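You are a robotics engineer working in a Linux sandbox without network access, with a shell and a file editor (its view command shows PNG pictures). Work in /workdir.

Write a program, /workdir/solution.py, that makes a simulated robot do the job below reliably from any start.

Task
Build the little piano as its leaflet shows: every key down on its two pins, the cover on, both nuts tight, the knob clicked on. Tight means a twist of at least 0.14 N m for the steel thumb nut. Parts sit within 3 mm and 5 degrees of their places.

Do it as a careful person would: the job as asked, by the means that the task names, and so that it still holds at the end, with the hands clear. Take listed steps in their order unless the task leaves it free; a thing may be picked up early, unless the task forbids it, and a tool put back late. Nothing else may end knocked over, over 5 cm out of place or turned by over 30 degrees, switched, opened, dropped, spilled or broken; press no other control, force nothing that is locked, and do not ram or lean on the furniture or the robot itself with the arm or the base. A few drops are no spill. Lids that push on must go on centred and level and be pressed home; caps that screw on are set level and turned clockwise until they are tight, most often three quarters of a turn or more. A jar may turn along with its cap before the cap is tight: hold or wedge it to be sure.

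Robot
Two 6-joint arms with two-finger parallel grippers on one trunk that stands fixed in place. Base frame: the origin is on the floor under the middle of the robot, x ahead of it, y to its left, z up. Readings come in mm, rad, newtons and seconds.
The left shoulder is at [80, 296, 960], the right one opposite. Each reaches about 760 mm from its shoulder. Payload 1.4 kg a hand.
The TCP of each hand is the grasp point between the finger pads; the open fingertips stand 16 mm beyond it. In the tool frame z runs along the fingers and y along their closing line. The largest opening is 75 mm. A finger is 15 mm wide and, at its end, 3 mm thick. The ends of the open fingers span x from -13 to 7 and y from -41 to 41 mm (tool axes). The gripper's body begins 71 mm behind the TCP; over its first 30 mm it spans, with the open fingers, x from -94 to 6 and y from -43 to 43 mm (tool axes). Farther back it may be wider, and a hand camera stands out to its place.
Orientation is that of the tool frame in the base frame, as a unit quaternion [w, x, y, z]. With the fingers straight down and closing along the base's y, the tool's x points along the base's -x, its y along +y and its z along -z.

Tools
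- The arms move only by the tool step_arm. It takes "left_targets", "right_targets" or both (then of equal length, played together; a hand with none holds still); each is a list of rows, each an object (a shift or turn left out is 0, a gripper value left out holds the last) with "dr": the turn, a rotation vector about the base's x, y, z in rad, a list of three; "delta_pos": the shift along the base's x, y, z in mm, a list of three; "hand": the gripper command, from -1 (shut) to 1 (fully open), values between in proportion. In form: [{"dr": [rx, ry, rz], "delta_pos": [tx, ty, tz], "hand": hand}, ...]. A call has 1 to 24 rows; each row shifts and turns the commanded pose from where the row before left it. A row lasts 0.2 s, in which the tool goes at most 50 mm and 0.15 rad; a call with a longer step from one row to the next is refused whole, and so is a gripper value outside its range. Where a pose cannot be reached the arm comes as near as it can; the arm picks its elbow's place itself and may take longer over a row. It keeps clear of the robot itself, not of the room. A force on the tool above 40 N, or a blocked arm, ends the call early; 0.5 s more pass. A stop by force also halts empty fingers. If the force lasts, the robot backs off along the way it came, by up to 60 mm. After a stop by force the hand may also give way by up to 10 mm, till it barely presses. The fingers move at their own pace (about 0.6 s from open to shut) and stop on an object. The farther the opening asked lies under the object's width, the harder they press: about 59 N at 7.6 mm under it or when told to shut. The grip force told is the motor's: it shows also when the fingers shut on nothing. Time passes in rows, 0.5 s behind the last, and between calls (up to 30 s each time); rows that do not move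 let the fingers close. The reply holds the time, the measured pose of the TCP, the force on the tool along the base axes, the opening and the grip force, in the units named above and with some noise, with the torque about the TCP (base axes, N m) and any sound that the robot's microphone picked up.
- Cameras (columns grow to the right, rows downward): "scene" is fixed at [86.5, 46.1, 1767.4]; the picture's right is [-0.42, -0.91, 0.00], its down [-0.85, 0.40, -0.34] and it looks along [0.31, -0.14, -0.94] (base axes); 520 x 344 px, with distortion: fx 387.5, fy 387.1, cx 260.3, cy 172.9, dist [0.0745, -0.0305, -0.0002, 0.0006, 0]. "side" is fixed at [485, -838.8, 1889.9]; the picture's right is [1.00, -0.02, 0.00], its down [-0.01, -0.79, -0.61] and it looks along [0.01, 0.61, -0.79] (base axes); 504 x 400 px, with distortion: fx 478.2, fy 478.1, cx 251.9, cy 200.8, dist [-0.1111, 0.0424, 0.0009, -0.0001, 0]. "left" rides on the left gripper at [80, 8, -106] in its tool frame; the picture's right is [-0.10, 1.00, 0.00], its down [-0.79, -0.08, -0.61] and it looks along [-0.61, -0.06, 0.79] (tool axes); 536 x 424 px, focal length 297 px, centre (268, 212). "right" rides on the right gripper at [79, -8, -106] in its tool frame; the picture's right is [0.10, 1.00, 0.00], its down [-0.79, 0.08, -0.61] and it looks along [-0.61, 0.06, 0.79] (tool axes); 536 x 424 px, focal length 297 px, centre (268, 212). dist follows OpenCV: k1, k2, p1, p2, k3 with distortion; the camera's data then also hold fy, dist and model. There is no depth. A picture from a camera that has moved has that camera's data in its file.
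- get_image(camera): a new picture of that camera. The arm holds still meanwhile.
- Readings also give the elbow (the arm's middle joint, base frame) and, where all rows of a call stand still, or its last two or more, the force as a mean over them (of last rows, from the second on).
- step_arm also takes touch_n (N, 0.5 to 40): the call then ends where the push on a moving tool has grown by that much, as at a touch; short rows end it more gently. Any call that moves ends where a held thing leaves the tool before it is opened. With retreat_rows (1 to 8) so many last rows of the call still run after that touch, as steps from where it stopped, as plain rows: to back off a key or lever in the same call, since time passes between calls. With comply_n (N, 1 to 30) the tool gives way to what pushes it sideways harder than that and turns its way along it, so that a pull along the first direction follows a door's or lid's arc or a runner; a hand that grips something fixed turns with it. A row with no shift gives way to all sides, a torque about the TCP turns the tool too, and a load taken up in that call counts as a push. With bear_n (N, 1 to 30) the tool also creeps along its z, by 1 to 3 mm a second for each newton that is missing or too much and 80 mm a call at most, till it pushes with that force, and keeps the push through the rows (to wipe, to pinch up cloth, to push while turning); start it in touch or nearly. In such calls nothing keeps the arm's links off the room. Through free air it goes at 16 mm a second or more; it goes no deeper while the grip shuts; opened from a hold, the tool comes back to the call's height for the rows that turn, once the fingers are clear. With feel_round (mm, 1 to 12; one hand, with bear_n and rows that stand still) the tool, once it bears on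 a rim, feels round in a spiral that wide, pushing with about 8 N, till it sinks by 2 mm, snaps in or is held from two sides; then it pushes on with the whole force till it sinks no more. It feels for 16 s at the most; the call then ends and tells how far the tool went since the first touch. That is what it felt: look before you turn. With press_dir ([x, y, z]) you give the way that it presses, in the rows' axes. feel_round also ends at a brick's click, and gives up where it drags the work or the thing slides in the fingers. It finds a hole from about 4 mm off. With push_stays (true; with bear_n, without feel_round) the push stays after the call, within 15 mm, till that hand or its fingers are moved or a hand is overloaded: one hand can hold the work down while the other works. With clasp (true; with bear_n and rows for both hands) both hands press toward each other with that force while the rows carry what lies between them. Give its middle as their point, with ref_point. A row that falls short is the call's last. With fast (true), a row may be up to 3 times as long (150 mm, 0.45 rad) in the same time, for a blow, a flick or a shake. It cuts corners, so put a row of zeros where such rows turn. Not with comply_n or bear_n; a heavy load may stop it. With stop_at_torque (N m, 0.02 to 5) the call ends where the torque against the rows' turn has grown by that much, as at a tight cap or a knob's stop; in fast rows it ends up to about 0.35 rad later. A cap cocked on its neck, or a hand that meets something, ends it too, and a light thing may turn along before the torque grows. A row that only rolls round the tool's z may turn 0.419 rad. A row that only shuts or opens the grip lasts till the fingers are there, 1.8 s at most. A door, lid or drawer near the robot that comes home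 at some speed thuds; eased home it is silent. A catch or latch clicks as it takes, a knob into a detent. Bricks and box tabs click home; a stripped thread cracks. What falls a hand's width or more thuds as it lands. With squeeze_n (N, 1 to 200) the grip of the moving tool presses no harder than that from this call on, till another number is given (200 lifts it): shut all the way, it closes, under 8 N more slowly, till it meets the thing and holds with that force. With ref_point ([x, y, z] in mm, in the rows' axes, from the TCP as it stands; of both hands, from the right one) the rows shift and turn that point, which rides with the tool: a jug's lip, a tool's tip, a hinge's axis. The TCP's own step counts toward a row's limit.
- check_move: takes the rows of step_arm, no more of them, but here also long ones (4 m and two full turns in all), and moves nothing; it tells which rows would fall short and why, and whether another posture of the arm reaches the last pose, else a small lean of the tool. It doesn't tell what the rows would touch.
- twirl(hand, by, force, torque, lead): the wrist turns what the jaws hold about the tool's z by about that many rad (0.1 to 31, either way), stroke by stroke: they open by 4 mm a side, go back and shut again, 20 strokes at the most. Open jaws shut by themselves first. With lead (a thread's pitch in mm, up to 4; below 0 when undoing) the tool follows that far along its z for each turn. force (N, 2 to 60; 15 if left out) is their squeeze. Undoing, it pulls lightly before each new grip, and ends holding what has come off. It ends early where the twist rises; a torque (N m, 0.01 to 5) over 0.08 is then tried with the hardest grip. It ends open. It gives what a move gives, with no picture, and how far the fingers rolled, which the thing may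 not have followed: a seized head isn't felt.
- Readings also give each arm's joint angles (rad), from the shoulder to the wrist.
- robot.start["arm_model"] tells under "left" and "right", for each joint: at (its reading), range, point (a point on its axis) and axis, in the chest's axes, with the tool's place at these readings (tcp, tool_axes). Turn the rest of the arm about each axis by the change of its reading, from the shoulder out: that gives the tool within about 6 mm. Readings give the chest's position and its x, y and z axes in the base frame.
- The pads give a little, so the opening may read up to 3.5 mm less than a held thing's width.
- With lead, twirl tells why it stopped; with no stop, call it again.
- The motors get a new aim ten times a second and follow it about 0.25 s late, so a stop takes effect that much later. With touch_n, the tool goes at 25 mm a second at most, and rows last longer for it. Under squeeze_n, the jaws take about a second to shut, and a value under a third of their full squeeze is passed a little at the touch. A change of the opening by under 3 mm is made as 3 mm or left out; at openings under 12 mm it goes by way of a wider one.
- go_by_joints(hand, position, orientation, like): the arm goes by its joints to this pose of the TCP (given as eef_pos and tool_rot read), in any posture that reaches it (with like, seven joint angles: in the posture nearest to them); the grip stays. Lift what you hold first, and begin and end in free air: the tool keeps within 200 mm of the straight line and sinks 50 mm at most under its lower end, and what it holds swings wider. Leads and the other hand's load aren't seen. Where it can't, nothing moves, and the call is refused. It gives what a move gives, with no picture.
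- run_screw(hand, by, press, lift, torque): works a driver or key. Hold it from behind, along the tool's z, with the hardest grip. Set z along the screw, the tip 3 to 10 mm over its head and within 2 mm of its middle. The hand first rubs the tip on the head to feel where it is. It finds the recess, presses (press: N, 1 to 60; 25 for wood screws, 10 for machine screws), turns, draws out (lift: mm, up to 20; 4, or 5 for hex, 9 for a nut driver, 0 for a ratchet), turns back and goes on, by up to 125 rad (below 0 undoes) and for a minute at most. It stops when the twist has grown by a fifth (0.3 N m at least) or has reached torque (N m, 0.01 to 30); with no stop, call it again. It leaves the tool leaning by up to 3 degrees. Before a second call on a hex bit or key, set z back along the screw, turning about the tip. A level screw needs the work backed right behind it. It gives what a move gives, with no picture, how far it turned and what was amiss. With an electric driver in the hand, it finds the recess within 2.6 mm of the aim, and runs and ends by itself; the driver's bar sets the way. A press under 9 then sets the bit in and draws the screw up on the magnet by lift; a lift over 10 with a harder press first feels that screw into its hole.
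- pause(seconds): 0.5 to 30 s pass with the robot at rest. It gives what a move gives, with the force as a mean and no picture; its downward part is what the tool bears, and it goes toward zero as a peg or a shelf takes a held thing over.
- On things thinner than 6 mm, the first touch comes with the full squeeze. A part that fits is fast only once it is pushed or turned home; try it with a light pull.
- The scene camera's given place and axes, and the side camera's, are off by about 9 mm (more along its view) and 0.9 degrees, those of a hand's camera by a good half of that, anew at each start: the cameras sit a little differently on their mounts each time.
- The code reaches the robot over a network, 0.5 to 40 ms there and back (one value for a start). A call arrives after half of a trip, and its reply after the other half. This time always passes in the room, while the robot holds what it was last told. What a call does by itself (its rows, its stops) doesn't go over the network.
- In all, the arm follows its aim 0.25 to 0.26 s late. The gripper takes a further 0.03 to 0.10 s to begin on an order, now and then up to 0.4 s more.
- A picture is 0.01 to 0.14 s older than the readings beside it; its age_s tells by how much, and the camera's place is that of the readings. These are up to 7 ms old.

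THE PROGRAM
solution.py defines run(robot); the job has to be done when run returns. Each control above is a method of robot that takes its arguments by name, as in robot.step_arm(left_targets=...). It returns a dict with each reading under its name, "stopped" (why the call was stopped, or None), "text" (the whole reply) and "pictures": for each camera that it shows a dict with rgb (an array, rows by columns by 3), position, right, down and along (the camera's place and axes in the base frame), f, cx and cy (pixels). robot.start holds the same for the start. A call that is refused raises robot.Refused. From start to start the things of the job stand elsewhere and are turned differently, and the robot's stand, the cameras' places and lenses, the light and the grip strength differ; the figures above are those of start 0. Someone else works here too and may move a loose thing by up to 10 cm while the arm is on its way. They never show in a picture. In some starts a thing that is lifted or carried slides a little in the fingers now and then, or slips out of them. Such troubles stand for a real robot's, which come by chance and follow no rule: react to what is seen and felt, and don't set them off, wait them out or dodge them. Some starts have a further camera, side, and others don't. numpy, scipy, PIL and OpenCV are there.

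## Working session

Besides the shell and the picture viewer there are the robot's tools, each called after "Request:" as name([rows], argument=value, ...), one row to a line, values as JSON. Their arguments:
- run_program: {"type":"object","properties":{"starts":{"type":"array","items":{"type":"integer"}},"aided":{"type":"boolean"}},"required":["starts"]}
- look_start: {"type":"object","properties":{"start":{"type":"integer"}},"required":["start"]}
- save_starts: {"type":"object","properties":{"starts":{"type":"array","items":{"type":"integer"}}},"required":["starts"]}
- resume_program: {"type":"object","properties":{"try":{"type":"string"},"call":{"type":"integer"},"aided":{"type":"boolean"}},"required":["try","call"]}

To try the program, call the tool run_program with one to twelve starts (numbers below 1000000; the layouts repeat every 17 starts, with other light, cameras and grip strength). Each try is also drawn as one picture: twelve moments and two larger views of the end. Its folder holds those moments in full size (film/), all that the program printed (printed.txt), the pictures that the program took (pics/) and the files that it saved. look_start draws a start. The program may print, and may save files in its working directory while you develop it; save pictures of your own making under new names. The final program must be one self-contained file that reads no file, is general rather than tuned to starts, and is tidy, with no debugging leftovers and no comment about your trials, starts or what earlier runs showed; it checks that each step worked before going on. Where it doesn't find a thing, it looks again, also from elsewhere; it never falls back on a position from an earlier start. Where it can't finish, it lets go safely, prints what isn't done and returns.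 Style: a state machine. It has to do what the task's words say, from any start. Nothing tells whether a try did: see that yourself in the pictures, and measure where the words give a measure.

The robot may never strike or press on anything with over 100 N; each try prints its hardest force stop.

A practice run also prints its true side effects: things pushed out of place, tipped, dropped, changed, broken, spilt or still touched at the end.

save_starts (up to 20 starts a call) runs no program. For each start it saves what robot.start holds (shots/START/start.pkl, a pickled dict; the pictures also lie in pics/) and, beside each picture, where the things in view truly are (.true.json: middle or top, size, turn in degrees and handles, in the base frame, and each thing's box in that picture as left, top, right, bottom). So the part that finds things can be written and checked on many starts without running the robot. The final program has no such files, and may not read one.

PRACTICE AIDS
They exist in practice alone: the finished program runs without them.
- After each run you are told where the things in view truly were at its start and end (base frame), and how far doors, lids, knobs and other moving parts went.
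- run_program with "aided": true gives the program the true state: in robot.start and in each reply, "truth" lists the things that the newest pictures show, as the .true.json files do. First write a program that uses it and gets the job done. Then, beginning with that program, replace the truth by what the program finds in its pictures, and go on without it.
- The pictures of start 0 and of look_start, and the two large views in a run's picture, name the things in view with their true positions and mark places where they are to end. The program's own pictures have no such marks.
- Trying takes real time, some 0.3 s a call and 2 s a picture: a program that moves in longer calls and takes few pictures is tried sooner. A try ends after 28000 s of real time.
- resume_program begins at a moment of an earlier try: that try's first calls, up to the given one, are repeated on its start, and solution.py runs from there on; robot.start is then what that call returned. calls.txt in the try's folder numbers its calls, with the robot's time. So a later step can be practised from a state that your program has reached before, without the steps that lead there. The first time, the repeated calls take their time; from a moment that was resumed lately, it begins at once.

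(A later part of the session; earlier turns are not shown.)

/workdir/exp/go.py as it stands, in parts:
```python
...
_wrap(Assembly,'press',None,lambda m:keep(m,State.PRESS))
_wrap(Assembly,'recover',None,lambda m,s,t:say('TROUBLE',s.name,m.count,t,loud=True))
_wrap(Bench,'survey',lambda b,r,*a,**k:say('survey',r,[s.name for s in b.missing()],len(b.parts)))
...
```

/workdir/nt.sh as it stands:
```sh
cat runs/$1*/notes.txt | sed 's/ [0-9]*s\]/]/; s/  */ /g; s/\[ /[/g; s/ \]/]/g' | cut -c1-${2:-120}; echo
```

Request:
run_program(starts=[34,37,38,42,43,44,39,40,41,45,46,48])

```text
start 34: the program ran to its end; ended at 2943 s after 1787 calls; force stops 0; side effects: none; picture: runs/020_start34/film.png
truly, at the start (base frame, mm): red piano case middle [548.0, 106.0, 766.0], turned -46.0 degrees; white piano key middle [655.0, -247.0, 746.0], turned -32.0 degrees; white piano key middle [362.0, 8.0, 746.0], turned -46.0 degrees; white piano key middle [450.0, -24.0, 746.0], turned -43.0 degrees; white piano key middle [273.0, 53.0, 746.0], turned -48.0 degrees; white piano key middle [632.0, -36.0, 746.0], turned 126.0 degrees; white piano key middle [766.0, -120.0, 746.0], turned -74.0 degrees; white piano key middle [322.0, 30.0, 746.0], turned -52.0 degrees; white piano key middle [388.0, -32.0, 746.0], turned -45.0 degrees; black piano key middle [469.0, 240.0, 750.0], turned -44.0 degrees; black piano key middle [239.0, 271.0, 750.0], turned -55.0 degrees; black piano key middle [197.0, 113.0, 750.0], turned 42.0 degrees; black piano key middle [333.0, 317.0, 750.0], turned 157.0 degrees; black piano key middle [498.0, -52.0, 750.0], turned -75.0 degrees; grey key cover middle [621.0, -140.0, 747.0], turned 48.0 degrees; steel thumb nut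 middle [521.0, -104.0, 747.0], turned -130.0 degrees
truly, at the end (base frame, mm): red piano case middle [398.0, 47.0, 766.0], turned -90.0 degrees; white piano key middle [397.0, 50.0, 760.0], turned -89.0 degrees; white piano key middle [397.0, 93.0, 760.0], turned -90.0 degrees; white piano key middle [398.0, -13.0, 760.0], turned -88.0 degrees; white piano key middle [397.0, 114.0, 760.0], turned -90.0 degrees; white piano key middle [397.0, 8.0, 760.0], turned -88.0 degrees; white piano key middle [397.0, 29.0, 760.0], turned -89.0 degrees; white piano key middle [397.0, 71.0, 760.0], turned -89.0 degrees; white piano key middle [398.0, -34.0, 760.0], turned -89.0 degrees; black piano key middle [415.0, 103.0, 764.0], turned -90.0 degrees; black piano key middle [416.0, -2.0, 764.0], turned -87.0 degrees; black piano key middle [416.0, 19.0, 764.0], turned -89.0 degrees; black piano key middle [416.0, 40.0, 764.0], turned -89.0 degrees; black piano key middle [416.0, 82.0, 764.0], turned -89.0 degrees; grey key cover middle [414.0, 263.0, 747.0], turned -26.0 degrees; steel thumb nut middle [521.0, -104.0, 747.0], turned -130.0 degrees
[284 847s] TROUBLE MOUNT 3 the white key C/F is not where it was
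[528 1368s] TROUBLE CHOOSE 5 no white key D/G/A was found
[1084 2434s] TROUBLE SET_DOWN 11 the black key does not go into its seat
[1300 3038s] TROUBLE FERRY 13 the cover slipped out of the fingers
[1361 3127s] TROUBLE SET_DOWN 13 the case is not where it was
[1403 3191s] TROUBLE SET_DOWN 13 the case is not where it was
[1449 3260s] TROUBLE SET_DOWN 13 the case is not where it was
[1499 3331s] TROUBLE SET_DOWN 13 the case is not where it was
[1543 3400s] TROUBLE SET_DOWN 13 the case is not where it was
[1582 3457s] TROUBLE SET_DOWN 13 the case is not where it was
[1637 3536s] TROUBLE SET_DOWN 13 the case is not where it was
[1679 3597s] TROUBLE SET_DOWN 13 the case is not where it was
[1723 3661s] TROUBLE SET_DOWN 13 the case is not where it was
[1765 3729s] TROUBLE SET_DOWN 13 the case is not where it was
Stopped because the case is not where it was. Not done: cover, nut, nut, knob
[1787 3770s] END count 13 troubles 11

start 37: the program ran to its end; ended at 2246 s after 1599 calls; force stops 0; side effects: none; picture: runs/020_start37/film.png
truly, at the start (base frame, mm): red piano case middle [564.0, 114.0, 766.0], turned -44.0 degrees; white piano key middle [473.0, -27.0, 746.0], turned -43.0 degrees; white piano key middle [412.0, 59.0, 746.0], turned -47.0 degrees; white piano key middle [631.0, -148.0, 746.0], turned -119.0 degrees; white piano key middle [329.0, 128.0, 746.0], turned -65.0 degrees; white piano key middle [434.0, 6.0, 746.0], turned -51.0 degrees; white piano key middle [507.0, -97.0, 746.0], turned -47.0 degrees; white piano key middle [376.0, 85.0, 746.0], turned -42.0 degrees; white piano key middle [349.0, -40.0, 746.0], turned 42.0 degrees; black piano key middle [346.0, 388.0, 750.0], turned -34.0 degrees; black piano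 key middle [385.0, 244.0, 750.0], turned 153.0 degrees; black piano key middle [482.0, 291.0, 750.0], turned -165.0 degrees; black piano key middle [480.0, 396.0, 750.0], turned -47.0 degrees; black piano key middle [427.0, 197.0, 750.0], turned -74.0 degrees; grey key cover middle [726.0, -30.0, 747.0], turned 52.0 degrees; steel thumb nut middle [601.0, -206.0, 747.0], turned 161.0 degrees
truly, at the end (base frame, mm): red piano case middle [389.0, 73.0, 766.0], turned -88.0 degrees; white piano key middle [389.0, 76.0, 760.0], turned -88.0 degrees; white piano key middle [387.0, 118.0, 760.0], turned -88.0 degrees; white piano key middle [391.0, 13.0, 760.0], turned -87.0 degrees; white piano key middle [386.0, 138.0, 760.0], turned -87.0 degrees; white piano key middle [390.0, 35.0, 760.0], turned -89.0 degrees; white piano key middle [389.0, 56.0, 760.0], turned -89.0 degrees; white piano key middle [388.0, 97.0, 760.0], turned -88.0 degrees; white piano key middle [391.0, -8.0, 760.0], turned -87.0 degrees; black piano key middle [396.0, 140.0, 778.0], turned -177.0 degrees; black piano key middle [408.0, 24.0, 764.0], turned -88.0 degrees; black piano key middle [408.0, 46.0, 764.0], turned -88.0 degrees; black piano key middle [406.0, 108.0, 764.0], turned -87.0 degrees; black piano key middle [408.0, 66.0, 764.0], turned -88.0 degrees; grey key cover middle [420.0, 326.0, 747.0], turned -7.0 degrees; steel thumb nut middle [601.0, -206.0, 747.0], turned 161.0 degrees
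[789 1824s] TROUBLE SET_DOWN 11 the black key does not go into its seat
[1007 2231s] TROUBLE SET_DOWN 12 the black key does not go into its seat
[1133 2380s] TROUBLE SET_DOWN 13 the case is not where it was
[1175 2431s] TROUBLE SET_DOWN 13 the case is not where it was
[1220 2493s] TROUBLE SET_DOWN 13 the case is not where it was
[1264 2558s] TROUBLE SET_DOWN 13 the case is not where it was
[1304 2614s] TROUBLE SET_DOWN 13 the case is not where it was
[1351 2679s] TROUBLE SET_DOWN 13 the case is not where it was
[1391 2736s] TROUBLE SET_DOWN 13 the case is not where it was
[1438 2801s] TROUBLE SET_DOWN 13 the case is not where it was
[1481 2858s] TROUBLE SET_DOWN 13 the case is not where it was
[1523 2917s] TROUBLE SET_DOWN 13 the case is not where it was
[1567 2978s] TROUBLE SET_DOWN 13 the case is not where it was
Stopped because the case is not where it was. Not done: cover, nut, nut, knob
[1599 3030s] END count 13 troubles 11

start 38: the program ran to its end; ended at 2273 s after 1598 calls; force stops 0; side effects: none; picture: runs/020_start38/film.png
truly, at the start (base frame, mm): red piano case middle [519.0, 86.0, 766.0], turned -49.0 degrees; white piano key middle [476.0, -126.0, 746.0], turned -40.0 degrees; white piano key middle [374.0, 8.0, 746.0], turned -45.0 degrees; white piano key middle [661.0, -2.0, 746.0], turned -37.0 degrees; white piano key middle [249.0, 80.0, 746.0], turned -37.0 degrees; white piano key middle [446.0, -59.0, 746.0], turned -51.0 degrees; white piano key middle [557.0, -170.0, 746.0], turned 134.0 degrees; white piano key middle [310.0, 48.0, 746.0], turned -61.0 degrees; white piano key middle [391.0, -38.0, 746.0], turned -47.0 degrees; black piano key middle [393.0, 180.0, 750.0], turned -39.0 degrees; black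 piano key middle [360.0, 229.0, 750.0], turned -28.0 degrees; black piano key middle [507.0, 294.0, 750.0], turned -61.0 degrees; black piano key middle [350.0, 343.0, 750.0], turned 90.0 degrees; black piano key middle [245.0, 223.0, 750.0], turned -101.0 degrees; grey key cover middle [716.0, -219.0, 747.0], turned 176.0 degrees; steel thumb nut middle [724.0, -38.0, 747.0], turned 152.0 degrees
truly, at the end (base frame, mm): red piano case middle [401.0, 25.0, 766.0], turned -94.0 degrees; white piano key middle [401.0, 28.0, 760.0], turned -94.0 degrees; white piano key middle [403.0, 70.0, 760.0], turned -93.0 degrees; white piano key middle [396.0, -35.0, 760.0], turned -94.0 degrees; white piano key middle [404.0, 90.0, 760.0], turned -93.0 degrees; white piano key middle [399.0, 7.0, 760.0], turned -94.0 degrees; white piano key middle [398.0, -14.0, 760.0], turned -94.0 degrees; white piano key middle [402.0, 49.0, 760.0], turned -93.0 degrees; white piano key middle [395.0, -56.0, 760.0], turned -93.0 degrees; black piano key middle [419.0, 16.0, 764.0], turned -94.0 degrees; black piano key middle [422.0, 79.0, 764.0], turned -94.0 degrees; black piano key middle [421.0, 58.0, 764.0], turned -93.0 degrees; black piano key middle [417.0, -5.0, 764.0], turned -93.0 degrees; black piano key middle [416.0, -26.0, 764.0], turned -93.0 degrees; grey key cover middle [443.0, 15.0, 774.0], turned -94.0 degrees; steel thumb nut middle [724.0, -38.0, 747.0], turned 152.0 degrees
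[937 1882s] TROUBLE SET_DOWN 13 the cover slipped out of the fingers
[1067 2050s] TROUBLE TIGHTEN 14 the case is not where it was
[1120 2116s] TROUBLE TIGHTEN 14 the case is not where it was
[1169 2178s] TROUBLE TIGHTEN 14 the case is not where it was
[1226 2241s] TROUBLE TIGHTEN 14 the case is not where it was
[1273 2294s] TROUBLE TIGHTEN 14 the case is not where it was
[1331 2357s] TROUBLE TIGHTEN 14 the case is not where it was
[1381 2407s] TROUBLE TIGHTEN 14 the case is not where it was
[1427 2457s] TROUBLE TIGHTEN 14 the case is not where it was
[1472 2510s] TROUBLE TIGHTEN 14 the case is not where it was
[1521 2566s] TROUBLE TIGHTEN 14 the case is not where it was
[1575 2646s] TROUBLE TIGHTEN 14 the case is not where it was
Stopped because the case is not where it was. Not done: nut, nut, knob
[1598 2692s] END count 14 troubles 11

start 42: the program ran to its end; ended at 2381 s after 1679 calls; force stops 0; side effects: none; picture: runs/020_start42/film.png
truly, at the start (base frame, mm): red piano case middle [524.0, -9.0, 766.0], turned 135.0 degrees; white piano key middle [361.0, -181.0, 746.0], turned -135.0 degrees; white piano key middle [308.0, -29.0, 746.0], turned -38.0 degrees; white piano key middle [505.0, -230.0, 746.0], turned 156.0 degrees; white piano key middle [237.0, 35.0, 746.0], turned -46.0 degrees; white piano key middle [597.0, -258.0, 746.0], turned -38.0 degrees; white piano key middle [457.0, -156.0, 746.0], turned -41.0 degrees; white piano key middle [275.0, 7.0, 746.0], turned -49.0 degrees; white piano key middle [383.0, -94.0, 746.0], turned 5.0 degrees; black piano key middle [347.0, 119.0, 750.0], turned -48.0 degrees; black piano key middle [533.0, 152.0, 750.0], turned 82.0 degrees; black piano key middle [299.0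, 239.0, 750.0], turned -32.0 degrees; black piano key middle [375.0, 325.0, 750.0], turned -104.0 degrees; black piano key middle [202.0, 193.0, 750.0], turned 24.0 degrees; grey key cover middle [681.0, -270.0, 747.0], turned -135.0 degrees; steel thumb nut middle [673.0, -188.0, 747.0], turned 0.0 degrees
truly, at the end (base frame, mm): red piano case middle [446.0, -29.0, 766.0], turned 121.0 degrees; white piano key middle [450.0, -32.0, 760.0], turned 120.0 degrees; white piano key middle [439.0, -15.0, 760.0], turned 119.0 degrees; white piano key middle [461.0, -50.0, 760.0], turned 120.0 degrees; white piano key middle [482.0, -86.0, 760.0], turned 120.0 degrees; white piano key middle [428.0, 4.0, 760.0], turned 119.0 degrees; white piano key middle [472.0, -68.0, 760.0], turned 120.0 degrees; white piano key middle [417.0, 22.0, 760.0], turned 121.0 degrees; white piano key middle [406.0, 40.0, 760.0], turned 120.0 degrees; black piano key middle [461.0, -86.0, 764.0], turned 119.0 degrees; black piano key middle [418.0, -14.0, 764.0], turned 120.0 degrees; black piano key middle [428.0, -33.0, 764.0], turned 119.0 degrees; black piano key middle [407.0, 4.0, 764.0], turned 120.0 degrees; black piano key middle [450.0, -68.0, 764.0], turned 120.0 degrees; grey key cover middle [546.0, -273.0, 747.0], turned 152.0 degrees; steel thumb nut middle [673.0, -188.0, 747.0], turned 0.0 degrees
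[191 520s] TROUBLE FERRY 0 the fingers did not get down beside the white key C/F
[685 1207s] TROUBLE SET_DOWN 6 the white key E/B stuck 10 mm over its seat
[1243 2222s] TROUBLE SET_DOWN 13 the seat of the cover is out of reach in this grip
[1279 2259s] TROUBLE SET_DOWN 13 the case is not where it was
[1325 2314s] TROUBLE SET_DOWN 13 the case is not where it was
[1368 2362s] TROUBLE SET_DOWN 13 the case is not where it was
[1406 2406s] TROUBLE SET_DOWN 13 the case is not where it was
[1447 2454s] TROUBLE SET_DOWN 13 the case is not where it was
[1489 2506s] TROUBLE SET_DOWN 13 the case is not where it was
[1527 2562s] TROUBLE SET_DOWN 13 the case is not where it was
[1569 2633s] TROUBLE SET_DOWN 13 the case is not where it was
[1618 2698s] TROUBLE SET_DOWN 13 the case is not where it was
[1658 2763s] TROUBLE SET_DOWN 13 the case is not where it was
Stopped because the case is not where it was. Not done: cover, nut, nut, knob
[1679 2802s] END count 13 troubles 11

start 43: the program ran to its end; ended at 3572 s after 2654 calls; force stops 0; side effects: none; picture: runs/020_start43/film.png
truly, at the start (base frame, mm): red piano case middle [602.0, 109.0, 766.0], turned -138.0 degrees; white piano key middle [437.0, -43.0, 746.0], turned -39.0 degrees; white piano key middle [421.0, 243.0, 746.0], turned 29.0 degrees; white piano key middle [698.0, -148.0, 746.0], turned -31.0 degrees; white piano key middle [277.0, 142.0, 746.0], turned -57.0 degrees; white piano key middle [494.0, 177.0, 746.0], turned -41.0 degrees; white piano key middle [694.0, 40.0, 746.0], turned 140.0 degrees; white piano key middle [371.0, 86.0, 746.0], turned -45.0 degrees; white piano key middle [402.0, 8.0, 746.0], turned -35.0 degrees; black piano key middle [392.0, 350.0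, 750.0], turned 132.0 degrees; black piano key middle [412.0, 475.0, 750.0], turned -129.0 degrees; black piano key middle [315.0, 419.0, 750.0], turned 148.0 degrees; black piano key middle [308.0, 278.0, 750.0], turned -132.0 degrees; black piano key middle [219.0, 234.0, 750.0], turned -67.0 degrees; grey key cover middle [721.0, -24.0, 747.0], turned 49.0 degrees; steel thumb nut middle [439.0, -117.0, 747.0], turned 95.0 degrees
truly, at the end (base frame, mm): red piano case middle [602.0, 109.0, 766.0], turned -138.0 degrees; white piano key middle [651.0, 154.0, 760.0], turned -139.0 degrees; white piano key middle [590.0, 98.0, 760.0], turned -140.0 degrees; white piano key middle [557.0, 69.0, 760.0], turned -136.0 degrees; white piano key middle [605.0, 113.0, 760.0], turned -140.0 degrees; white piano key middle [636.0, 140.0, 760.0], turned -139.0 degrees; white piano key middle [571.0, 83.0, 760.0], turned -136.0 degrees; white piano key middle [620.0, 127.0, 760.0], turned -140.0 degrees; white piano key middle [541.0, 55.0, 760.0], turned -137.0 degrees; black piano key middle [489.0, -24.0, 750.0], turned -119.0 degrees; black piano key middle [655.0, 133.0, 764.0], turned -139.0 degrees; black piano key middle [609.0, 91.0, 764.0], turned -140.0 degrees; black piano key middle [640.0, 119.0, 764.0], turned -139.0 degrees; black piano key middle [578.0, 70.0, 778.0], turned -136.0 degrees; grey key cover middle [721.0, -24.0, 747.0], turned 49.0 degrees; steel thumb nut middle [439.0, -117.0, 747.0], turned 95.0 degrees
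[272 741s] TROUBLE SET_DOWN 2 the white key E/B slipped out of the fingers
[1106 1989s] TROUBLE SET_DOWN 11 the fingers did not get down beside the black key
[1300 2553s] TROUBLE SET_DOWN 11 the black key does not go into its seat
[1447 3135s] TROUBLE SET_DOWN 11 the black key does not go into its seat
[1604 3789s] TROUBLE SET_DOWN 11 the black key does not go into its seat
[1756 4416s] TROUBLE SET_DOWN 11 the black key does not go into its seat
[1899 4886s] TROUBLE SET_DOWN 11 the black key does not go into its seat
[2017 5186s] TROUBLE SET_DOWN 11 the black key does not go into its seat
[2183 5801s] TROUBLE SET_DOWN 11 the black key does not go into its seat
[2331 6275s] TROUBLE SET_DOWN 11 the black key does not go into its seat
[2477 6707s] TROUBLE SET_DOWN 11 the black key does not go into its seat
[2630 7178s] TROUBLE SET_DOWN 11 the black key does not go into its seat
Stopped because the black key does not go into its seat. Not done: black key, black key, cover, nut, nut, knob
[2654 7209s] END count 11 troubles 11

start 44: the program ran to its end; ended at 1428 s after 840 calls; force stops 0; side effects: none; picture: runs/020_start44/film.png
truly, at the start (base frame, mm): red piano case middle [592.0, -64.0, 766.0], turned -37.0 degrees; white piano key middle [504.0, -222.0, 746.0], turned -41.0 degrees; white piano key middle [402.0, -99.0, 746.0], turned -44.0 degrees; white piano key middle [766.0, -248.0, 746.0], turned -47.0 degrees; white piano key middle [332.0, -20.0, 746.0], turned -46.0 degrees; white piano key middle [466.0, -161.0, 746.0], turned -47.0 degrees; white piano key middle [564.0, -270.0, 746.0], turned -35.0 degrees; white piano key middle [373.0, -50.0, 746.0], turned -53.0 degrees; white piano key middle [402.0, -154.0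, 746.0], turned -46.0 degrees; black piano key middle [661.0, 58.0, 750.0], turned -134.0 degrees; black piano key middle [323.0, 119.0, 750.0], turned -56.0 degrees; black piano key middle [480.0, 178.0, 750.0], turned 135.0 degrees; black piano key middle [449.0, 251.0, 750.0], turned -18.0 degrees; black piano key middle [476.0, 54.0, 750.0], turned 151.0 degrees; grey key cover middle [712.0, -217.0, 747.0], turned 45.0 degrees; steel thumb nut middle [677.0, -329.0, 747.0], turned 123.0 degrees
truly, at the end (base frame, mm): red piano case middle [592.0, -64.0, 766.0], turned -37.0 degrees; white piano key middle [538.0, -24.0, 760.0], turned -37.0 degrees; white piano key middle [623.0, -88.0, 760.0], turned -37.0 degrees; white piano key middle [766.0, -248.0, 746.0], turned -47.0 degrees; white piano key middle [589.0, -63.0, 760.0], turned -37.0 degrees; white piano key middle [555.0, -37.0, 760.0], turned -37.0 degrees; white piano key middle [605.0, -75.0, 760.0], turned -37.0 degrees; white piano key middle [571.0, -50.0, 760.0], turned -37.0 degrees; white piano key middle [402.0, -154.0, 746.0], turned -46.0 degrees; black piano key middle [661.0, 58.0, 750.0], turned -134.0 degrees; black piano key middle [323.0, 119.0, 750.0], turned -56.0 degrees; black piano key middle [480.0, 178.0, 750.0], turned 135.0 degrees; black piano key middle [449.0, 251.0, 750.0], turned -18.0 degrees; black piano key middle [476.0, 54.0, 750.0], turned 151.0 degrees; grey key cover middle [564.0, -224.0, 747.0], turned -7.0 degrees; steel thumb nut middle [512.0, -287.0, 747.0], turned 128.0 degrees
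[465 978s] TROUBLE FETCH 6 the white key E/B is not where it was
[530 1115s] TROUBLE FETCH 6 the white key E/B is not where it was
[560 1157s] TROUBLE FETCH 6 the white key E/B is not where it was
[591 1197s] TROUBLE FETCH 6 the white key E/B is not where it was
[618 1230s] TROUBLE FETCH 6 the white key E/B is not where it was
[654 1281s] TROUBLE FETCH 6 the white key E/B is not where it was
[691 1343s] TROUBLE FETCH 6 the white key E/B is not where it was
[728 1390s] TROUBLE FETCH 6 the white key E/B is not where it was
[759 1431s] TROUBLE FETCH 6 the white key E/B is not where it was
[799 1474s] TROUBLE FETCH 6 the white key E/B is not where it was
[838 1516s] TROUBLE FETCH 6 the white key E/B is not where it was
Stopped because the white key E/B is not where it was. Not done: white key E/B, top white key, black key, black key, black key, black key, black key, cover, nut, nut, knob
[840 1519s] END count 6 troubles 11

start 39: the program ran to its end; ended at 1369 s after 728 calls; force stops 0; side effects: none; picture: runs/020_start39/film.png
truly, at the start (base frame, mm): red piano case middle [534.0, 134.0, 766.0], turned -55.0 degrees; white piano key middle [422.0, -64.0, 746.0], turned -47.0 degrees; white piano key middle [304.0, 94.0, 746.0], turned 136.0 degrees; white piano key middle [508.0, -136.0, 746.0], turned -60.0 degrees; white piano key middle [256.0, 115.0, 746.0], turned -44.0 degrees; white piano key middle [419.0, -6.0, 746.0], turned -41.0 degrees; white piano key middle [630.0, -152.0, 746.0], turned -75.0 degrees; white piano key middle [270.0, -28.0, 746.0], turned 43.0 degrees; white piano key middle [359.0, 32.0, 746.0], turned -59.0 degrees; black piano key middle [376.0, 356.0, 750.0], turned 28.0 degrees; black piano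 key middle [354.0, 307.0, 750.0], turned 49.0 degrees; black piano key middle [204.0, 210.0, 750.0], turned 120.0 degrees; black piano key middle [396.0, 258.0, 750.0], turned -47.0 degrees; black piano key middle [275.0, 210.0, 750.0], turned -30.0 degrees; grey key cover middle [725.0, 33.0, 747.0], turned 54.0 degrees; steel thumb nut middle [455.0, -98.0, 747.0], turned 32.0 degrees
truly, at the end (base frame, mm): red piano case middle [414.0, 234.0, 766.0], turned -69.0 degrees; white piano key middle [422.0, -64.0, 746.0], turned -47.0 degrees; white piano key middle [304.0, 94.0, 746.0], turned 136.0 degrees; white piano key middle [508.0, -136.0, 746.0], turned -60.0 degrees; white piano key middle [256.0, 115.0, 746.0], turned -44.0 degrees; white piano key middle [419.0, -6.0, 746.0], turned -41.0 degrees; white piano key middle [630.0, -152.0, 746.0], turned -75.0 degrees; white piano key middle [270.0, -28.0, 746.0], turned 43.0 degrees; white piano key middle [359.0, 32.0, 746.0], turned -59.0 degrees; black piano key middle [293.0, 353.0, 750.0], turned 116.0 degrees; black piano key middle [332.0, 75.0, 750.0], turned 138.0 degrees; black piano key middle [204.0, 210.0, 750.0], turned 120.0 degrees; black piano key middle [231.0, 263.0, 750.0], turned -56.0 degrees; black piano key middle [275.0, 210.0, 750.0], turned -30.0 degrees; grey key cover middle [457.0, 242.0, 774.0], turned -69.0 degrees; steel thumb nut middle [422.0, 332.0, 788.0], turned -72.0 degrees
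[355 719s] TROUBLE FERRY 13 the cover does not lie as planned
[726 1491s] TROUBLE TIGHTEN 14 the nut does not get tight on the cover
Stopped because the nut does not get tight on the cover. Not done: nut, nut, knob
[728 1496s] END count 14 troubles 1

start 40: the program ran to its end; ended at 2466 s after 1847 calls; force stops 0; side effects: none; picture: runs/020_start40/film.png
truly, at the start (base frame, mm): red piano case middle [559.0, -14.0, 766.0], turned -47.0 degrees; white piano key middle [656.0, -147.0, 746.0], turned -65.0 degrees; white piano key middle [449.0, -121.0, 746.0], turned -47.0 degrees; white piano key middle [574.0, -272.0, 746.0], turned -46.0 degrees; white piano key middle [329.0, -37.0, 746.0], turned -41.0 degrees; white piano key middle [468.0, -168.0, 746.0], turned -46.0 degrees; white piano key middle [523.0, -252.0, 746.0], turned 134.0 degrees; white piano key middle [371.0, -53.0, 746.0], turned -42.0 degrees; white piano key middle [519.0, -185.0, 746.0], turned 131.0 degrees; black piano key middle [441.0, 87.0, 750.0], turned -42.0 degrees; black piano key middle [453.0, 172.0, 750.0], turned 158.0 degrees; black piano key middle [324.0, 184.0, 750.0], turned 50.0 degrees; black piano key middle [430.0, 229.0, 750.0], turned -42.0 degrees; black piano key middle [305.0, 22.0, 750.0], turned -80.0 degrees; grey key cover middle [770.0, -165.0, 747.0], turned -132.0 degrees; steel thumb nut middle [616.0, -325.0, 747.0], turned 86.0 degrees
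truly, at the end (base frame, mm): red piano case middle [559.0, -14.0, 766.0], turned -47.0 degrees; white piano key middle [656.0, -147.0, 746.0], turned -65.0 degrees; white piano key middle [384.0, 175.0, 746.0], turned -154.0 degrees; white piano key middle [574.0, -272.0, 746.0], turned -46.0 degrees; white piano key middle [293.0, -82.0, 746.0], turned -155.0 degrees; white piano key middle [515.0, -246.0, 746.0], turned -55.0 degrees; white piano key middle [415.0, -109.0, 746.0], turned -153.0 degrees; white piano key middle [548.0, 145.0, 746.0], turned 47.0 degrees; white piano key middle [334.0, 82.0, 746.0], turned 109.0 degrees; black piano key middle [441.0, 87.0, 750.0], turned -42.0 degrees; black piano key middle [453.0, 172.0, 750.0], turned 158.0 degrees; black piano key middle [324.0, 184.0, 750.0], turned 50.0 degrees; black piano key middle [430.0, 229.0, 750.0], turned -42.0 degrees; black piano key middle [305.0, 22.0, 750.0], turned -80.0 degrees; grey key cover middle [770.0, -165.0, 747.0], turned -132.0 degrees; steel thumb nut middle [616.0, -325.0, 747.0], turned 86.0 degrees
[414 728s] TROUBLE FETCH 13 the white key D/G/A does not lie as planned
[617 967s] TROUBLE FETCH 13 the white key D/G/A does not lie as planned
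[678 1042s] TROUBLE FETCH 13 the white key D/G/A does not lie as planned
[1295 1731s] TROUBLE FETCH 13 the white key D/G/A does not lie as planned
[1328 1768s] TROUBLE FETCH 13 the white key D/G/A does not lie as planned
[1370 1812s] TROUBLE FETCH 13 the white key D/G/A does not lie as planned
[1481 1936s] TROUBLE FETCH 13 the white key D/G/A does not lie as planned
[1554 2024s] TROUBLE FETCH 13 the white key D/G/A does not lie as planned
[1694 2180s] TROUBLE FETCH 13 the white key D/G/A does not lie as planned
[1733 2218s] TROUBLE FETCH 13 the white key D/G/A does not lie as planned
[1846 2330s] TROUBLE FETCH 13 the white key D/G/A does not lie as planned
Stopped because the white key D/G/A does not lie as planned. Not done: cover, nut, nut, knob
[1847 2333s] END count 13 troubles 11

start 41: the program ran to its end; ended at 1546 s after 1158 calls; force stops 0; side effects: none; picture: runs/020_start41/film.png
truly, at the start (base frame, mm): red piano case middle [530.0, 151.0, 766.0], turned -45.0 degrees; white piano key middle [674.0, -197.0, 746.0], turned -135.0 degrees; white piano key middle [430.0, 331.0, 746.0], turned 125.0 degrees; white piano key middle [548.0, -110.0, 746.0], turned -54.0 degrees; white piano key middle [330.0, 187.0, 746.0], turned -48.0 degrees; white piano key middle [497.0, -31.0, 746.0], turned 16.0 degrees; white piano key middle [673.0, 87.0, 746.0], turned -48.0 degrees; white piano key middle [340.0, 128.0, 746.0], turned -46.0 degrees; white piano key middle [405.0, 65.0, 746.0], turned 112.0 degrees; black piano key middle [473.0, 297.0, 750.0], turned -57.0 degrees; black piano key middle [394.0, 460.0, 750.0], turned 138.0 degrees; black piano key middle [418.0, 392.0, 750.0], turned -37.0 degrees; black piano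 key middle [264.0, 275.0, 750.0], turned 156.0 degrees; black piano key middle [264.0, 177.0, 750.0], turned -46.0 degrees; grey key cover middle [746.0, -83.0, 747.0], turned 105.0 degrees; steel thumb nut middle [583.0, -10.0, 747.0], turned 117.0 degrees
truly, at the end (base frame, mm): red piano case middle [528.0, 156.0, 766.0], turned -45.0 degrees; white piano key middle [674.0, -197.0, 746.0], turned -135.0 degrees; white piano key middle [430.0, 331.0, 746.0], turned 125.0 degrees; white piano key middle [548.0, -110.0, 746.0], turned -54.0 degrees; white piano key middle [330.0, 187.0, 746.0], turned -48.0 degrees; white piano key middle [497.0, -31.0, 746.0], turned 16.0 degrees; white piano key middle [673.0, 87.0, 746.0], turned -48.0 degrees; white piano key middle [340.0, 128.0, 746.0], turned -46.0 degrees; white piano key middle [405.0, 65.0, 746.0], turned 112.0 degrees; black piano key middle [473.0, 297.0, 750.0], turned -57.0 degrees; black piano key middle [394.0, 460.0, 750.0], turned 138.0 degrees; black piano key middle [418.0, 392.0, 750.0], turned -37.0 degrees; black piano key middle [264.0, 275.0, 750.0], turned 156.0 degrees; black piano key middle [264.0, 177.0, 750.0], turned -46.0 degrees; grey key cover middle [746.0, -83.0, 747.0], turned 105.0 degrees; steel thumb nut middle [583.0, -10.0, 747.0], turned 117.0 degrees
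[258 637s] TROUBLE MOVE_CASE 13 the fingers did not get down beside the case
[365 735s] TROUBLE MOVE_CASE 13 the fingers did not get down beside the case
[400 767s] TROUBLE MOVE_CASE 13 the fingers did not get down beside the case
[544 900s] TROUBLE MOVE_CASE 13 the fingers did not get down beside the case
[646 1000s] TROUBLE MOVE_CASE 13 the fingers did not get down beside the case
[780 1130s] TROUBLE MOVE_CASE 13 the fingers did not get down beside the case
[786 1138s] TROUBLE MOVE_CASE 13 the fingers did not get down beside the case
[795 1147s] TROUBLE MOVE_CASE 13 the fingers did not get down beside the case
[921 1266s] TROUBLE MOVE_CASE 13 the fingers did not get down beside the case
[1124 1462s] TROUBLE MOVE_CASE 13 the fingers did not get down beside the case
[1157 1489s] TROUBLE MOVE_CASE 13 the fingers did not get down beside the case
Stopped because the fingers did not get down beside the case. Not done: cover, nut, nut, knob
[1158 1491s] END count 13 troubles 11

start 45: the program ran to its end; ended at 1075 s after 653 calls; force stops 0; side effects: none; picture: runs/020_start45/film.png
truly, at the start (base frame, mm): red piano case middle [485.0, 98.0, 766.0], turned -45.0 degrees; white piano key middle [421.0, -105.0, 746.0], turned -63.0 degrees; white piano key middle [313.0, 29.0, 746.0], turned -45.0 degrees; white piano key middle [494.0, -136.0, 746.0], turned -48.0 degrees; white piano key middle [243.0, 95.0, 746.0], turned 141.0 degrees; white piano key middle [402.0, -28.0, 746.0], turned -39.0 degrees; white piano key middle [595.0, -163.0, 746.0], turned -129.0 degrees; white piano key middle [300.0, 73.0, 746.0], turned -48.0 degrees; white piano key middle [340.0, -14.0, 746.0], turned -53.0 degrees; black piano key middle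 [347.0, 259.0, 750.0], turned -48.0 degrees; black piano key middle [475.0, 409.0, 750.0], turned -59.0 degrees; black piano key middle [403.0, 353.0, 750.0], turned 23.0 degrees; black piano key middle [514.0, 265.0, 750.0], turned 25.0 degrees; black piano key middle [188.0, 205.0, 750.0], turned -120.0 degrees; grey key cover middle [733.0, -59.0, 747.0], turned -63.0 degrees; steel thumb nut middle [639.0, -134.0, 747.0], turned -38.0 degrees
truly, at the end (base frame, mm): red piano case middle [324.0, 185.0, 766.0], turned -48.0 degrees; white piano key middle [421.0, -105.0, 746.0], turned -63.0 degrees; white piano key middle [302.0, 19.0, 746.0], turned -46.0 degrees; white piano key middle [494.0, -136.0, 746.0], turned -48.0 degrees; white piano key middle [236.0, 90.0, 746.0], turned 141.0 degrees; white piano key middle [402.0, -28.0, 746.0], turned -39.0 degrees; white piano key middle [595.0, -163.0, 746.0], turned -129.0 degrees; white piano key middle [275.0, 50.0, 746.0], turned -55.0 degrees; white piano key middle [340.0, -14.0, 746.0], turned -53.0 degrees; black piano key middle [489.0, 367.0, 750.0], turned -54.0 degrees; black piano key middle [475.0, 409.0, 750.0], turned -59.0 degrees; black piano key middle [403.0, 353.0, 750.0], turned 23.0 degrees; black piano key middle [514.0, 265.0, 750.0], turned 25.0 degrees; black piano key middle [188.0, 205.0, 750.0], turned -120.0 degrees; grey key cover middle [361.0, 208.0, 774.0], turned -48.0 degrees; steel thumb nut middle [296.0, 280.0, 788.0], turned -115.0 degrees
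[651 1338s] TROUBLE TIGHTEN 14 the grip on the nut is 0 mm wide
Stopped because the grip on the nut is 0 mm wide. Not done: nut, nut, knob
[653 1344s] END count 14 troubles 1

start 46: the program ran to its end; ended at 1070 s after 706 calls; force stops 0; side effects: none; picture: runs/020_start46/film.png
truly, at the start (base frame, mm): red piano case middle [548.0, 23.0, 766.0], turned 157.0 degrees; white piano key middle [504.0, -298.0, 746.0], turned -110.0 degrees; white piano key middle [318.0, -40.0, 746.0], turned -42.0 degrees; white piano key middle [591.0, -356.0, 746.0], turned 121.0 degrees; white piano key middle [367.0, 168.0, 746.0], turned 132.0 degrees; white piano key middle [416.0, -103.0, 746.0], turned -47.0 degrees; white piano key middle [533.0, -202.0, 746.0], turned 35.0 degrees; white piano key middle [289.0, 9.0, 746.0], turned -42.0 degrees; white piano key middle [364.0, -81.0, 746.0], turned -48.0 degrees; black piano key middle [406.0, 313.0, 750.0], turned -115.0 degrees; black piano key middle [380.0, 87.0, 750.0], turned -46.0 degrees; black piano key middle [215.0, 156.0, 750.0], turned -94.0 degrees; black piano key middle [330.0, 290.0, 750.0], turned 87.0 degrees; black piano key middle [224.0, 11.0, 750.0], turned -57.0 degrees; grey key cover middle [733.0, -163.0, 747.0], turned -33.0 degrees; steel thumb nut middle [379.0, -194.0, 747.0], turned -1.0 degrees
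truly, at the end (base frame, mm): red piano case middle [390.0, 117.0, 766.0], turned 127.0 degrees; white piano key middle [504.0, -298.0, 746.0], turned -110.0 degrees; white piano key middle [318.0, -40.0, 746.0], turned -42.0 degrees; white piano key middle [591.0, -356.0, 746.0], turned 121.0 degrees; white piano key middle [549.0, -134.0, 746.0], turned 51.0 degrees; white piano key middle [416.0, -103.0, 746.0], turned -47.0 degrees; white piano key middle [533.0, -202.0, 746.0], turned 35.0 degrees; white piano key middle [289.0, 9.0, 746.0], turned -42.0 degrees; white piano key middle [364.0, -81.0, 746.0], turned -48.0 degrees; black piano key middle [406.0, 313.0, 750.0], turned -115.0 degrees; black piano key middle [245.0, 72.0, 750.0], turned -69.0 degrees; black piano key middle [215.0, 156.0, 750.0], turned -94.0 degrees; black piano key middle [330.0, 290.0, 750.0], turned 87.0 degrees; black piano key middle [224.0, 11.0, 750.0], turned -57.0 degrees; grey key cover middle [583.0, -40.0, 747.0], turned -13.0 degrees; steel thumb nut middle [379.0, -194.0, 747.0], turned -1.0 degrees
[364 824s] TROUBLE SET_DOWN 13 the seat of the cover is out of reach in this grip
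[395 860s] TROUBLE SET_DOWN 13 the seat of the cover is out of reach in this grip
[431 900s] TROUBLE SET_DOWN 13 the seat of the cover is out of reach in this grip
[466 936s] TROUBLE SET_DOWN 13 the seat of the cover is out of reach in this grip
[496 965s] TROUBLE SET_DOWN 13 the seat of the cover is out of reach in this grip
[537 1003s] TROUBLE SET_DOWN 13 the seat of the cover is out of reach in this grip
[558 1028s] TROUBLE MOUNT 13 the fingers did not get down beside the cover
[579 1046s] TROUBLE SET_DOWN 13 the seat of the cover is out of reach in this grip
[618 1088s] TROUBLE SET_DOWN 13 the seat of the cover is out of reach in this grip
[657 1127s] TROUBLE SET_DOWN 13 the seat of the cover is out of reach in this grip
[690 1156s] TROUBLE SET_DOWN 13 the seat of the cover is out of reach in this grip
Stopped because the seat of the cover is out of reach in this grip. Not done: cover, nut, nut, knob
[706 1177s] END count 13 troubles 11

start 48: the program ran to its end; ended at 538 s after 298 calls; force stops 0; side effects: none; picture: runs/020_start48/film.png
truly, at the start (base frame, mm): red piano case middle [537.0, 55.0, 766.0], turned -48.0 degrees; white piano key middle [641.0, -266.0, 746.0], turned -132.0 degrees; white piano key middle [293.0, 198.0, 746.0], turned -131.0 degrees; white piano key middle [401.0, -159.0, 746.0], turned -137.0 degrees; white piano key middle [299.0, 78.0, 746.0], turned -44.0 degrees; white piano key middle [433.0, -62.0, 746.0], turned -46.0 degrees; white piano key middle [492.0, -119.0, 746.0], turned -48.0 degrees; white piano key middle [349.0, 31.0, 746.0], turned -26.0 degrees; white piano key middle [400.0, -26.0, 746.0], turned -38.0 degrees; black piano key middle [245.0, 78.0, 750.0], turned -53.0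 degrees; black piano key middle [602.0, 172.0, 750.0], turned -146.0 degrees; black piano key middle [382.0, 315.0, 750.0], turned 134.0 degrees; black piano key middle [449.0, 275.0, 750.0], turned 140.0 degrees; black piano key middle [227.0, 174.0, 750.0], turned -157.0 degrees; grey key cover middle [773.0, -126.0, 747.0], turned -64.0 degrees; steel thumb nut middle [502.0, -244.0, 747.0], turned -153.0 degrees
truly, at the end (base frame, mm): red piano case middle [536.0, 56.0, 766.0], turned -48.0 degrees; white piano key middle [641.0, -266.0, 746.0], turned -132.0 degrees; white piano key middle [293.0, 198.0, 746.0], turned -131.0 degrees; white piano key middle [401.0, -159.0, 746.0], turned -137.0 degrees; white piano key middle [299.0, 78.0, 746.0], turned -44.0 degrees; white piano key middle [433.0, -62.0, 746.0], turned -46.0 degrees; white piano key middle [492.0, -119.0, 746.0], turned -48.0 degrees; white piano key middle [349.0, 31.0, 746.0], turned -26.0 degrees; white piano key middle [400.0, -26.0, 746.0], turned -38.0 degrees; black piano key middle [245.0, 78.0, 750.0], turned -53.0 degrees; black piano key middle [602.0, 172.0, 750.0], turned -146.0 degrees; black piano key middle [382.0, 315.0, 750.0], turned 134.0 degrees; black piano key middle [449.0, 275.0, 750.0], turned 140.0 degrees; black piano key middle [227.0, 174.0, 750.0], turned -157.0 degrees; grey key cover middle [773.0, -126.0, 747.0], turned -64.0 degrees; steel thumb nut middle [502.0, -244.0, 747.0], turned -153.0 degrees
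[159 505s] TROUBLE MOVE_CASE 13 the fingers did not get down beside the case
[251 597s] TROUBLE MOVE_CASE 13 the fingers did not get down beside the case
[256 605s] TROUBLE MOVE_CASE 13 the fingers did not get down beside the case
[261 612s] TROUBLE MOVE_CASE 13 the fingers did not get down beside the case
[266 620s] TROUBLE MOVE_CASE 13 the fingers did not get down beside the case
[271 628s] TROUBLE MOVE_CASE 13 the fingers did not get down beside the case
[276 635s] TROUBLE MOVE_CASE 13 the fingers did not get down beside the case
[281 644s] TROUBLE MOVE_CASE 13 the fingers did not get down beside the case
[286 651s] TROUBLE MOVE_CASE 13 the fingers did not get down beside the case
[291 659s] TROUBLE MOVE_CASE 13 the fingers did not get down beside the case
[296 666s] TROUBLE MOVE_CASE 13 the fingers did not get down beside the case
Stopped because the fingers did not get down beside the case. Not done: cover, nut, nut, knob
[298 670s] END count 13 troubles 11
```

```bash
cd /workdir
sed -i "s/say('TROUBLE',s.name,m.count,t,loud=True)/say('TROUBLE',s.name,m.count,t)/" exp/go.py
bash nt.sh 020_start39 150 | grep -v held | sed -n '1,200p' | tail -62 | cut -c1-170
```

```text
[22] calibrated True left [0.5 -0.3 0.5 -0.3 -1.6 -3.1]
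[42] calibrated True right [0.3 -0.9 0.8 0.5 -1.1 -1.2]
[101] survey True [] 17
[102] == ck 102 CHOOSE 13
[102] FERRY black key [351. 310.] 49 L at [0. -36. 20.] yaw -90 tilt 12 [329. 77.]
[121] grasp w 9.4 off [-0.4 0.3 -0.3]
[141] laid
[142] == ck 142 CHOOSE 13
[142] FERRY black key [394. 260.] -47 L at [0. -36. 19.] yaw 90 tilt 15 [228. 266.]
[159] grasp w 9.4 off [1. 1.2 0.1]
[181] laid
[182] == ck 182 CHOOSE 13
[182] FERRY black key [373. 359.] 28 L at [-0. -36. 20.] yaw -90 tilt 12 [292. 356.]
[198] grasp w 9.4 off [-0.6 0.6 -0.1]
[219] laid
[220] == ck 220 CHOOSE 13
[220] MOVE_CASE [532. 136.] -55 to [412. 236.] -70 L at [-104. 86. 43.] yaw 90 tilt 12
[234] grasp w 36.7 off [-0.1 -0.5 0.5]
[246] case [414. 237.] -69
[247] == ck 247 CHOOSE 13
[247] FERRY nut [612. -59.] 0 R at [-4. -2. 18.] yaw 24 tilt 30 [517. -51.]
[264] grasp w 19.4 off [-0.9 -0.1 -0.4]
[292] laid
[293] == ck 293 CHOOSE 13
[293] FETCH cover [722. 34.] 53 R at [-80. 3. 25.] yaw 60 tilt 44 [-75. -27. 0.]
[316] pulled [726. 36.] 55
[317] == ck 317 CHOOSE 13
[317] FETCH cover [726. 36.] 55 L at [-72. 5. 24.] yaw 8 tilt 52 [-80. 0. 0.]
[349] pulled [695. 20.] 43
[350] == ck 350 CHOOSE 13
[350] FERRY cover [695. 20.] 43 R at [-100. 0. 20.] yaw -0 tilt 35 [559. 85.]
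[355] TROUBLE FERRY 13 the cover does not lie as planned
[356] == ck 356 CHOOSE 13
[356] FERRY cover [688. 24.] 43 R at [-68. 0. 20.] yaw -0 tilt 45 [618. 102.]
[372] grasp w 49.1 off [0.6 0.6 -1.2]
[393] laid
[394] == ck 394 CHOOSE 13
[394] MOUNT cover [619. 103.] 4 L at [5. 0. 20.] yaw -0 tilt 35 
[412] grasp w 48.9 off [0.9 -0.3 0.7]
[439] height [-0.3 -0.1 5.2 -0.1 -0.3 0.1] [0.3 5.7] [2. -1.6 1.2]
[444] touch 0.69
[445] measure 0.8
[446] == ck 446 CHOOSE 14
[446] FERRY nut [452. -97.] 0 R at [0. 0. 17.] yaw -53 tilt 0 [334. -31.]
[464] grasp w 19.8 off [-0.3 0.2 -0.9]
[491] laid
[492] == ck 492 CHOOSE 14
[492] MOUNT nut [333. -32.] 177 L at [0. 0. 17.] yaw 52 tilt 0 
[511] grasp w 19.5 off [0.1 0.1 0.1]
[514] == ck 514 TIGHTEN 14
[532] height [-0.3 -0.2 6.3 0. -0.1 -17.3] [0.3 6.3] [-0.3 -0.7 -1.3]
[613] stopped: step_arm stopped in row 16 (left hand): the torque grew by the amount asked; the commanded pose is now the measured one
[643] wrench False [0.38, 0.33, 0.25, 0.27, 0.26, 0.26, 0.18, 0.17, 0.19, 0.12, 0.09, 0.08, 0.03, 0.0] 
[724] screw False 
[726] measure 1.55
[726] TROUBLE TIGHTEN 14 the nut does not get tight on the cover
[728] END count 14 troubles 1
```

```bash
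cd /workdir && bash nt.sh 020_start45 200 | tail -22
```

```text
[391] == ck 391 CHOOSE 14
[391] MOUNT nut [477. 76.] 26 L at [0. 0. 17.] yaw 26 tilt 0 
[409] grasp w 19.6 off [-0.7 0.5 -1.6]
[411] held [0.4 0.2 0.3 0. -0. -0.] 19.6 1
[412] == ck 412 TIGHTEN 14
[415] held [0.5 0.3 0.4 0. -0. 0.] 19.6 4
[417] held [0.5 0.3 0.4 0. -0. 0.] 19.6 3
[430] held [0.5 0.3 0.3 0. -0. 0.] 19.6 3
[430] height [-0.1 -0.3 8.2 -0.1 0.2 4.] [0.3 8.2] [0.7 0.9 -0.7]
[503] stopped: step_arm stopped in row 20 (left hand): the torque grew by the amount asked; the commanded pose is now the measured one
[580] wrench False [0.22, 0.28, 0.23, 0.31, 0.4, 0.31, 0.31, 0.22, 0.25, 0.29, 0.22, 0.28, 0.29, 0.16] 
[587] stopped: step_arm stopped in row 3 (left hand): the torque grew by the amount asked; the commanded pose is now the measured one
[597] wrench False [-0.08, -0.02, -0.02, -0.07, 0.0, -0.04, 0.19, 0.23, 0.29, 0.23, 0.05, 0.09, 0.09, 0.03] 
[603] stopped: step_arm stopped in row 4 (left hand): the held thing left the tool; the commanded pose is now the measured one
[613] wrench False [-0.02, -0.01, 0.0, 0.02, -0.02, 0.0, 0.05, 0.01, 0.05, 0.0, -0.02, 0.06, 0.0] 
[619] stopped: step_arm stopped in row 3 (left hand): the torque grew by the amount asked; the commanded pose is now the measured one
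[641] stopped: step_arm stopped in row 2 (left hand): the held thing left the tool; the commanded pose is now the measured one
[645] wrench False [0.09, 0.08, 0.11, 0.15, 0.18, 0.25, 0.23, 0.21, 0.26, 0.04, 0.01, 0.04, -0.02, 0.0] 
[650] stopped: step_arm stopped in row 1 (left hand): the held thing left the tool; the commanded pose is now the measured one
[651] TROUBLE TIGHTEN 14 the grip on the nut is 0 mm wide
[653] END count 14 troubles 1
```

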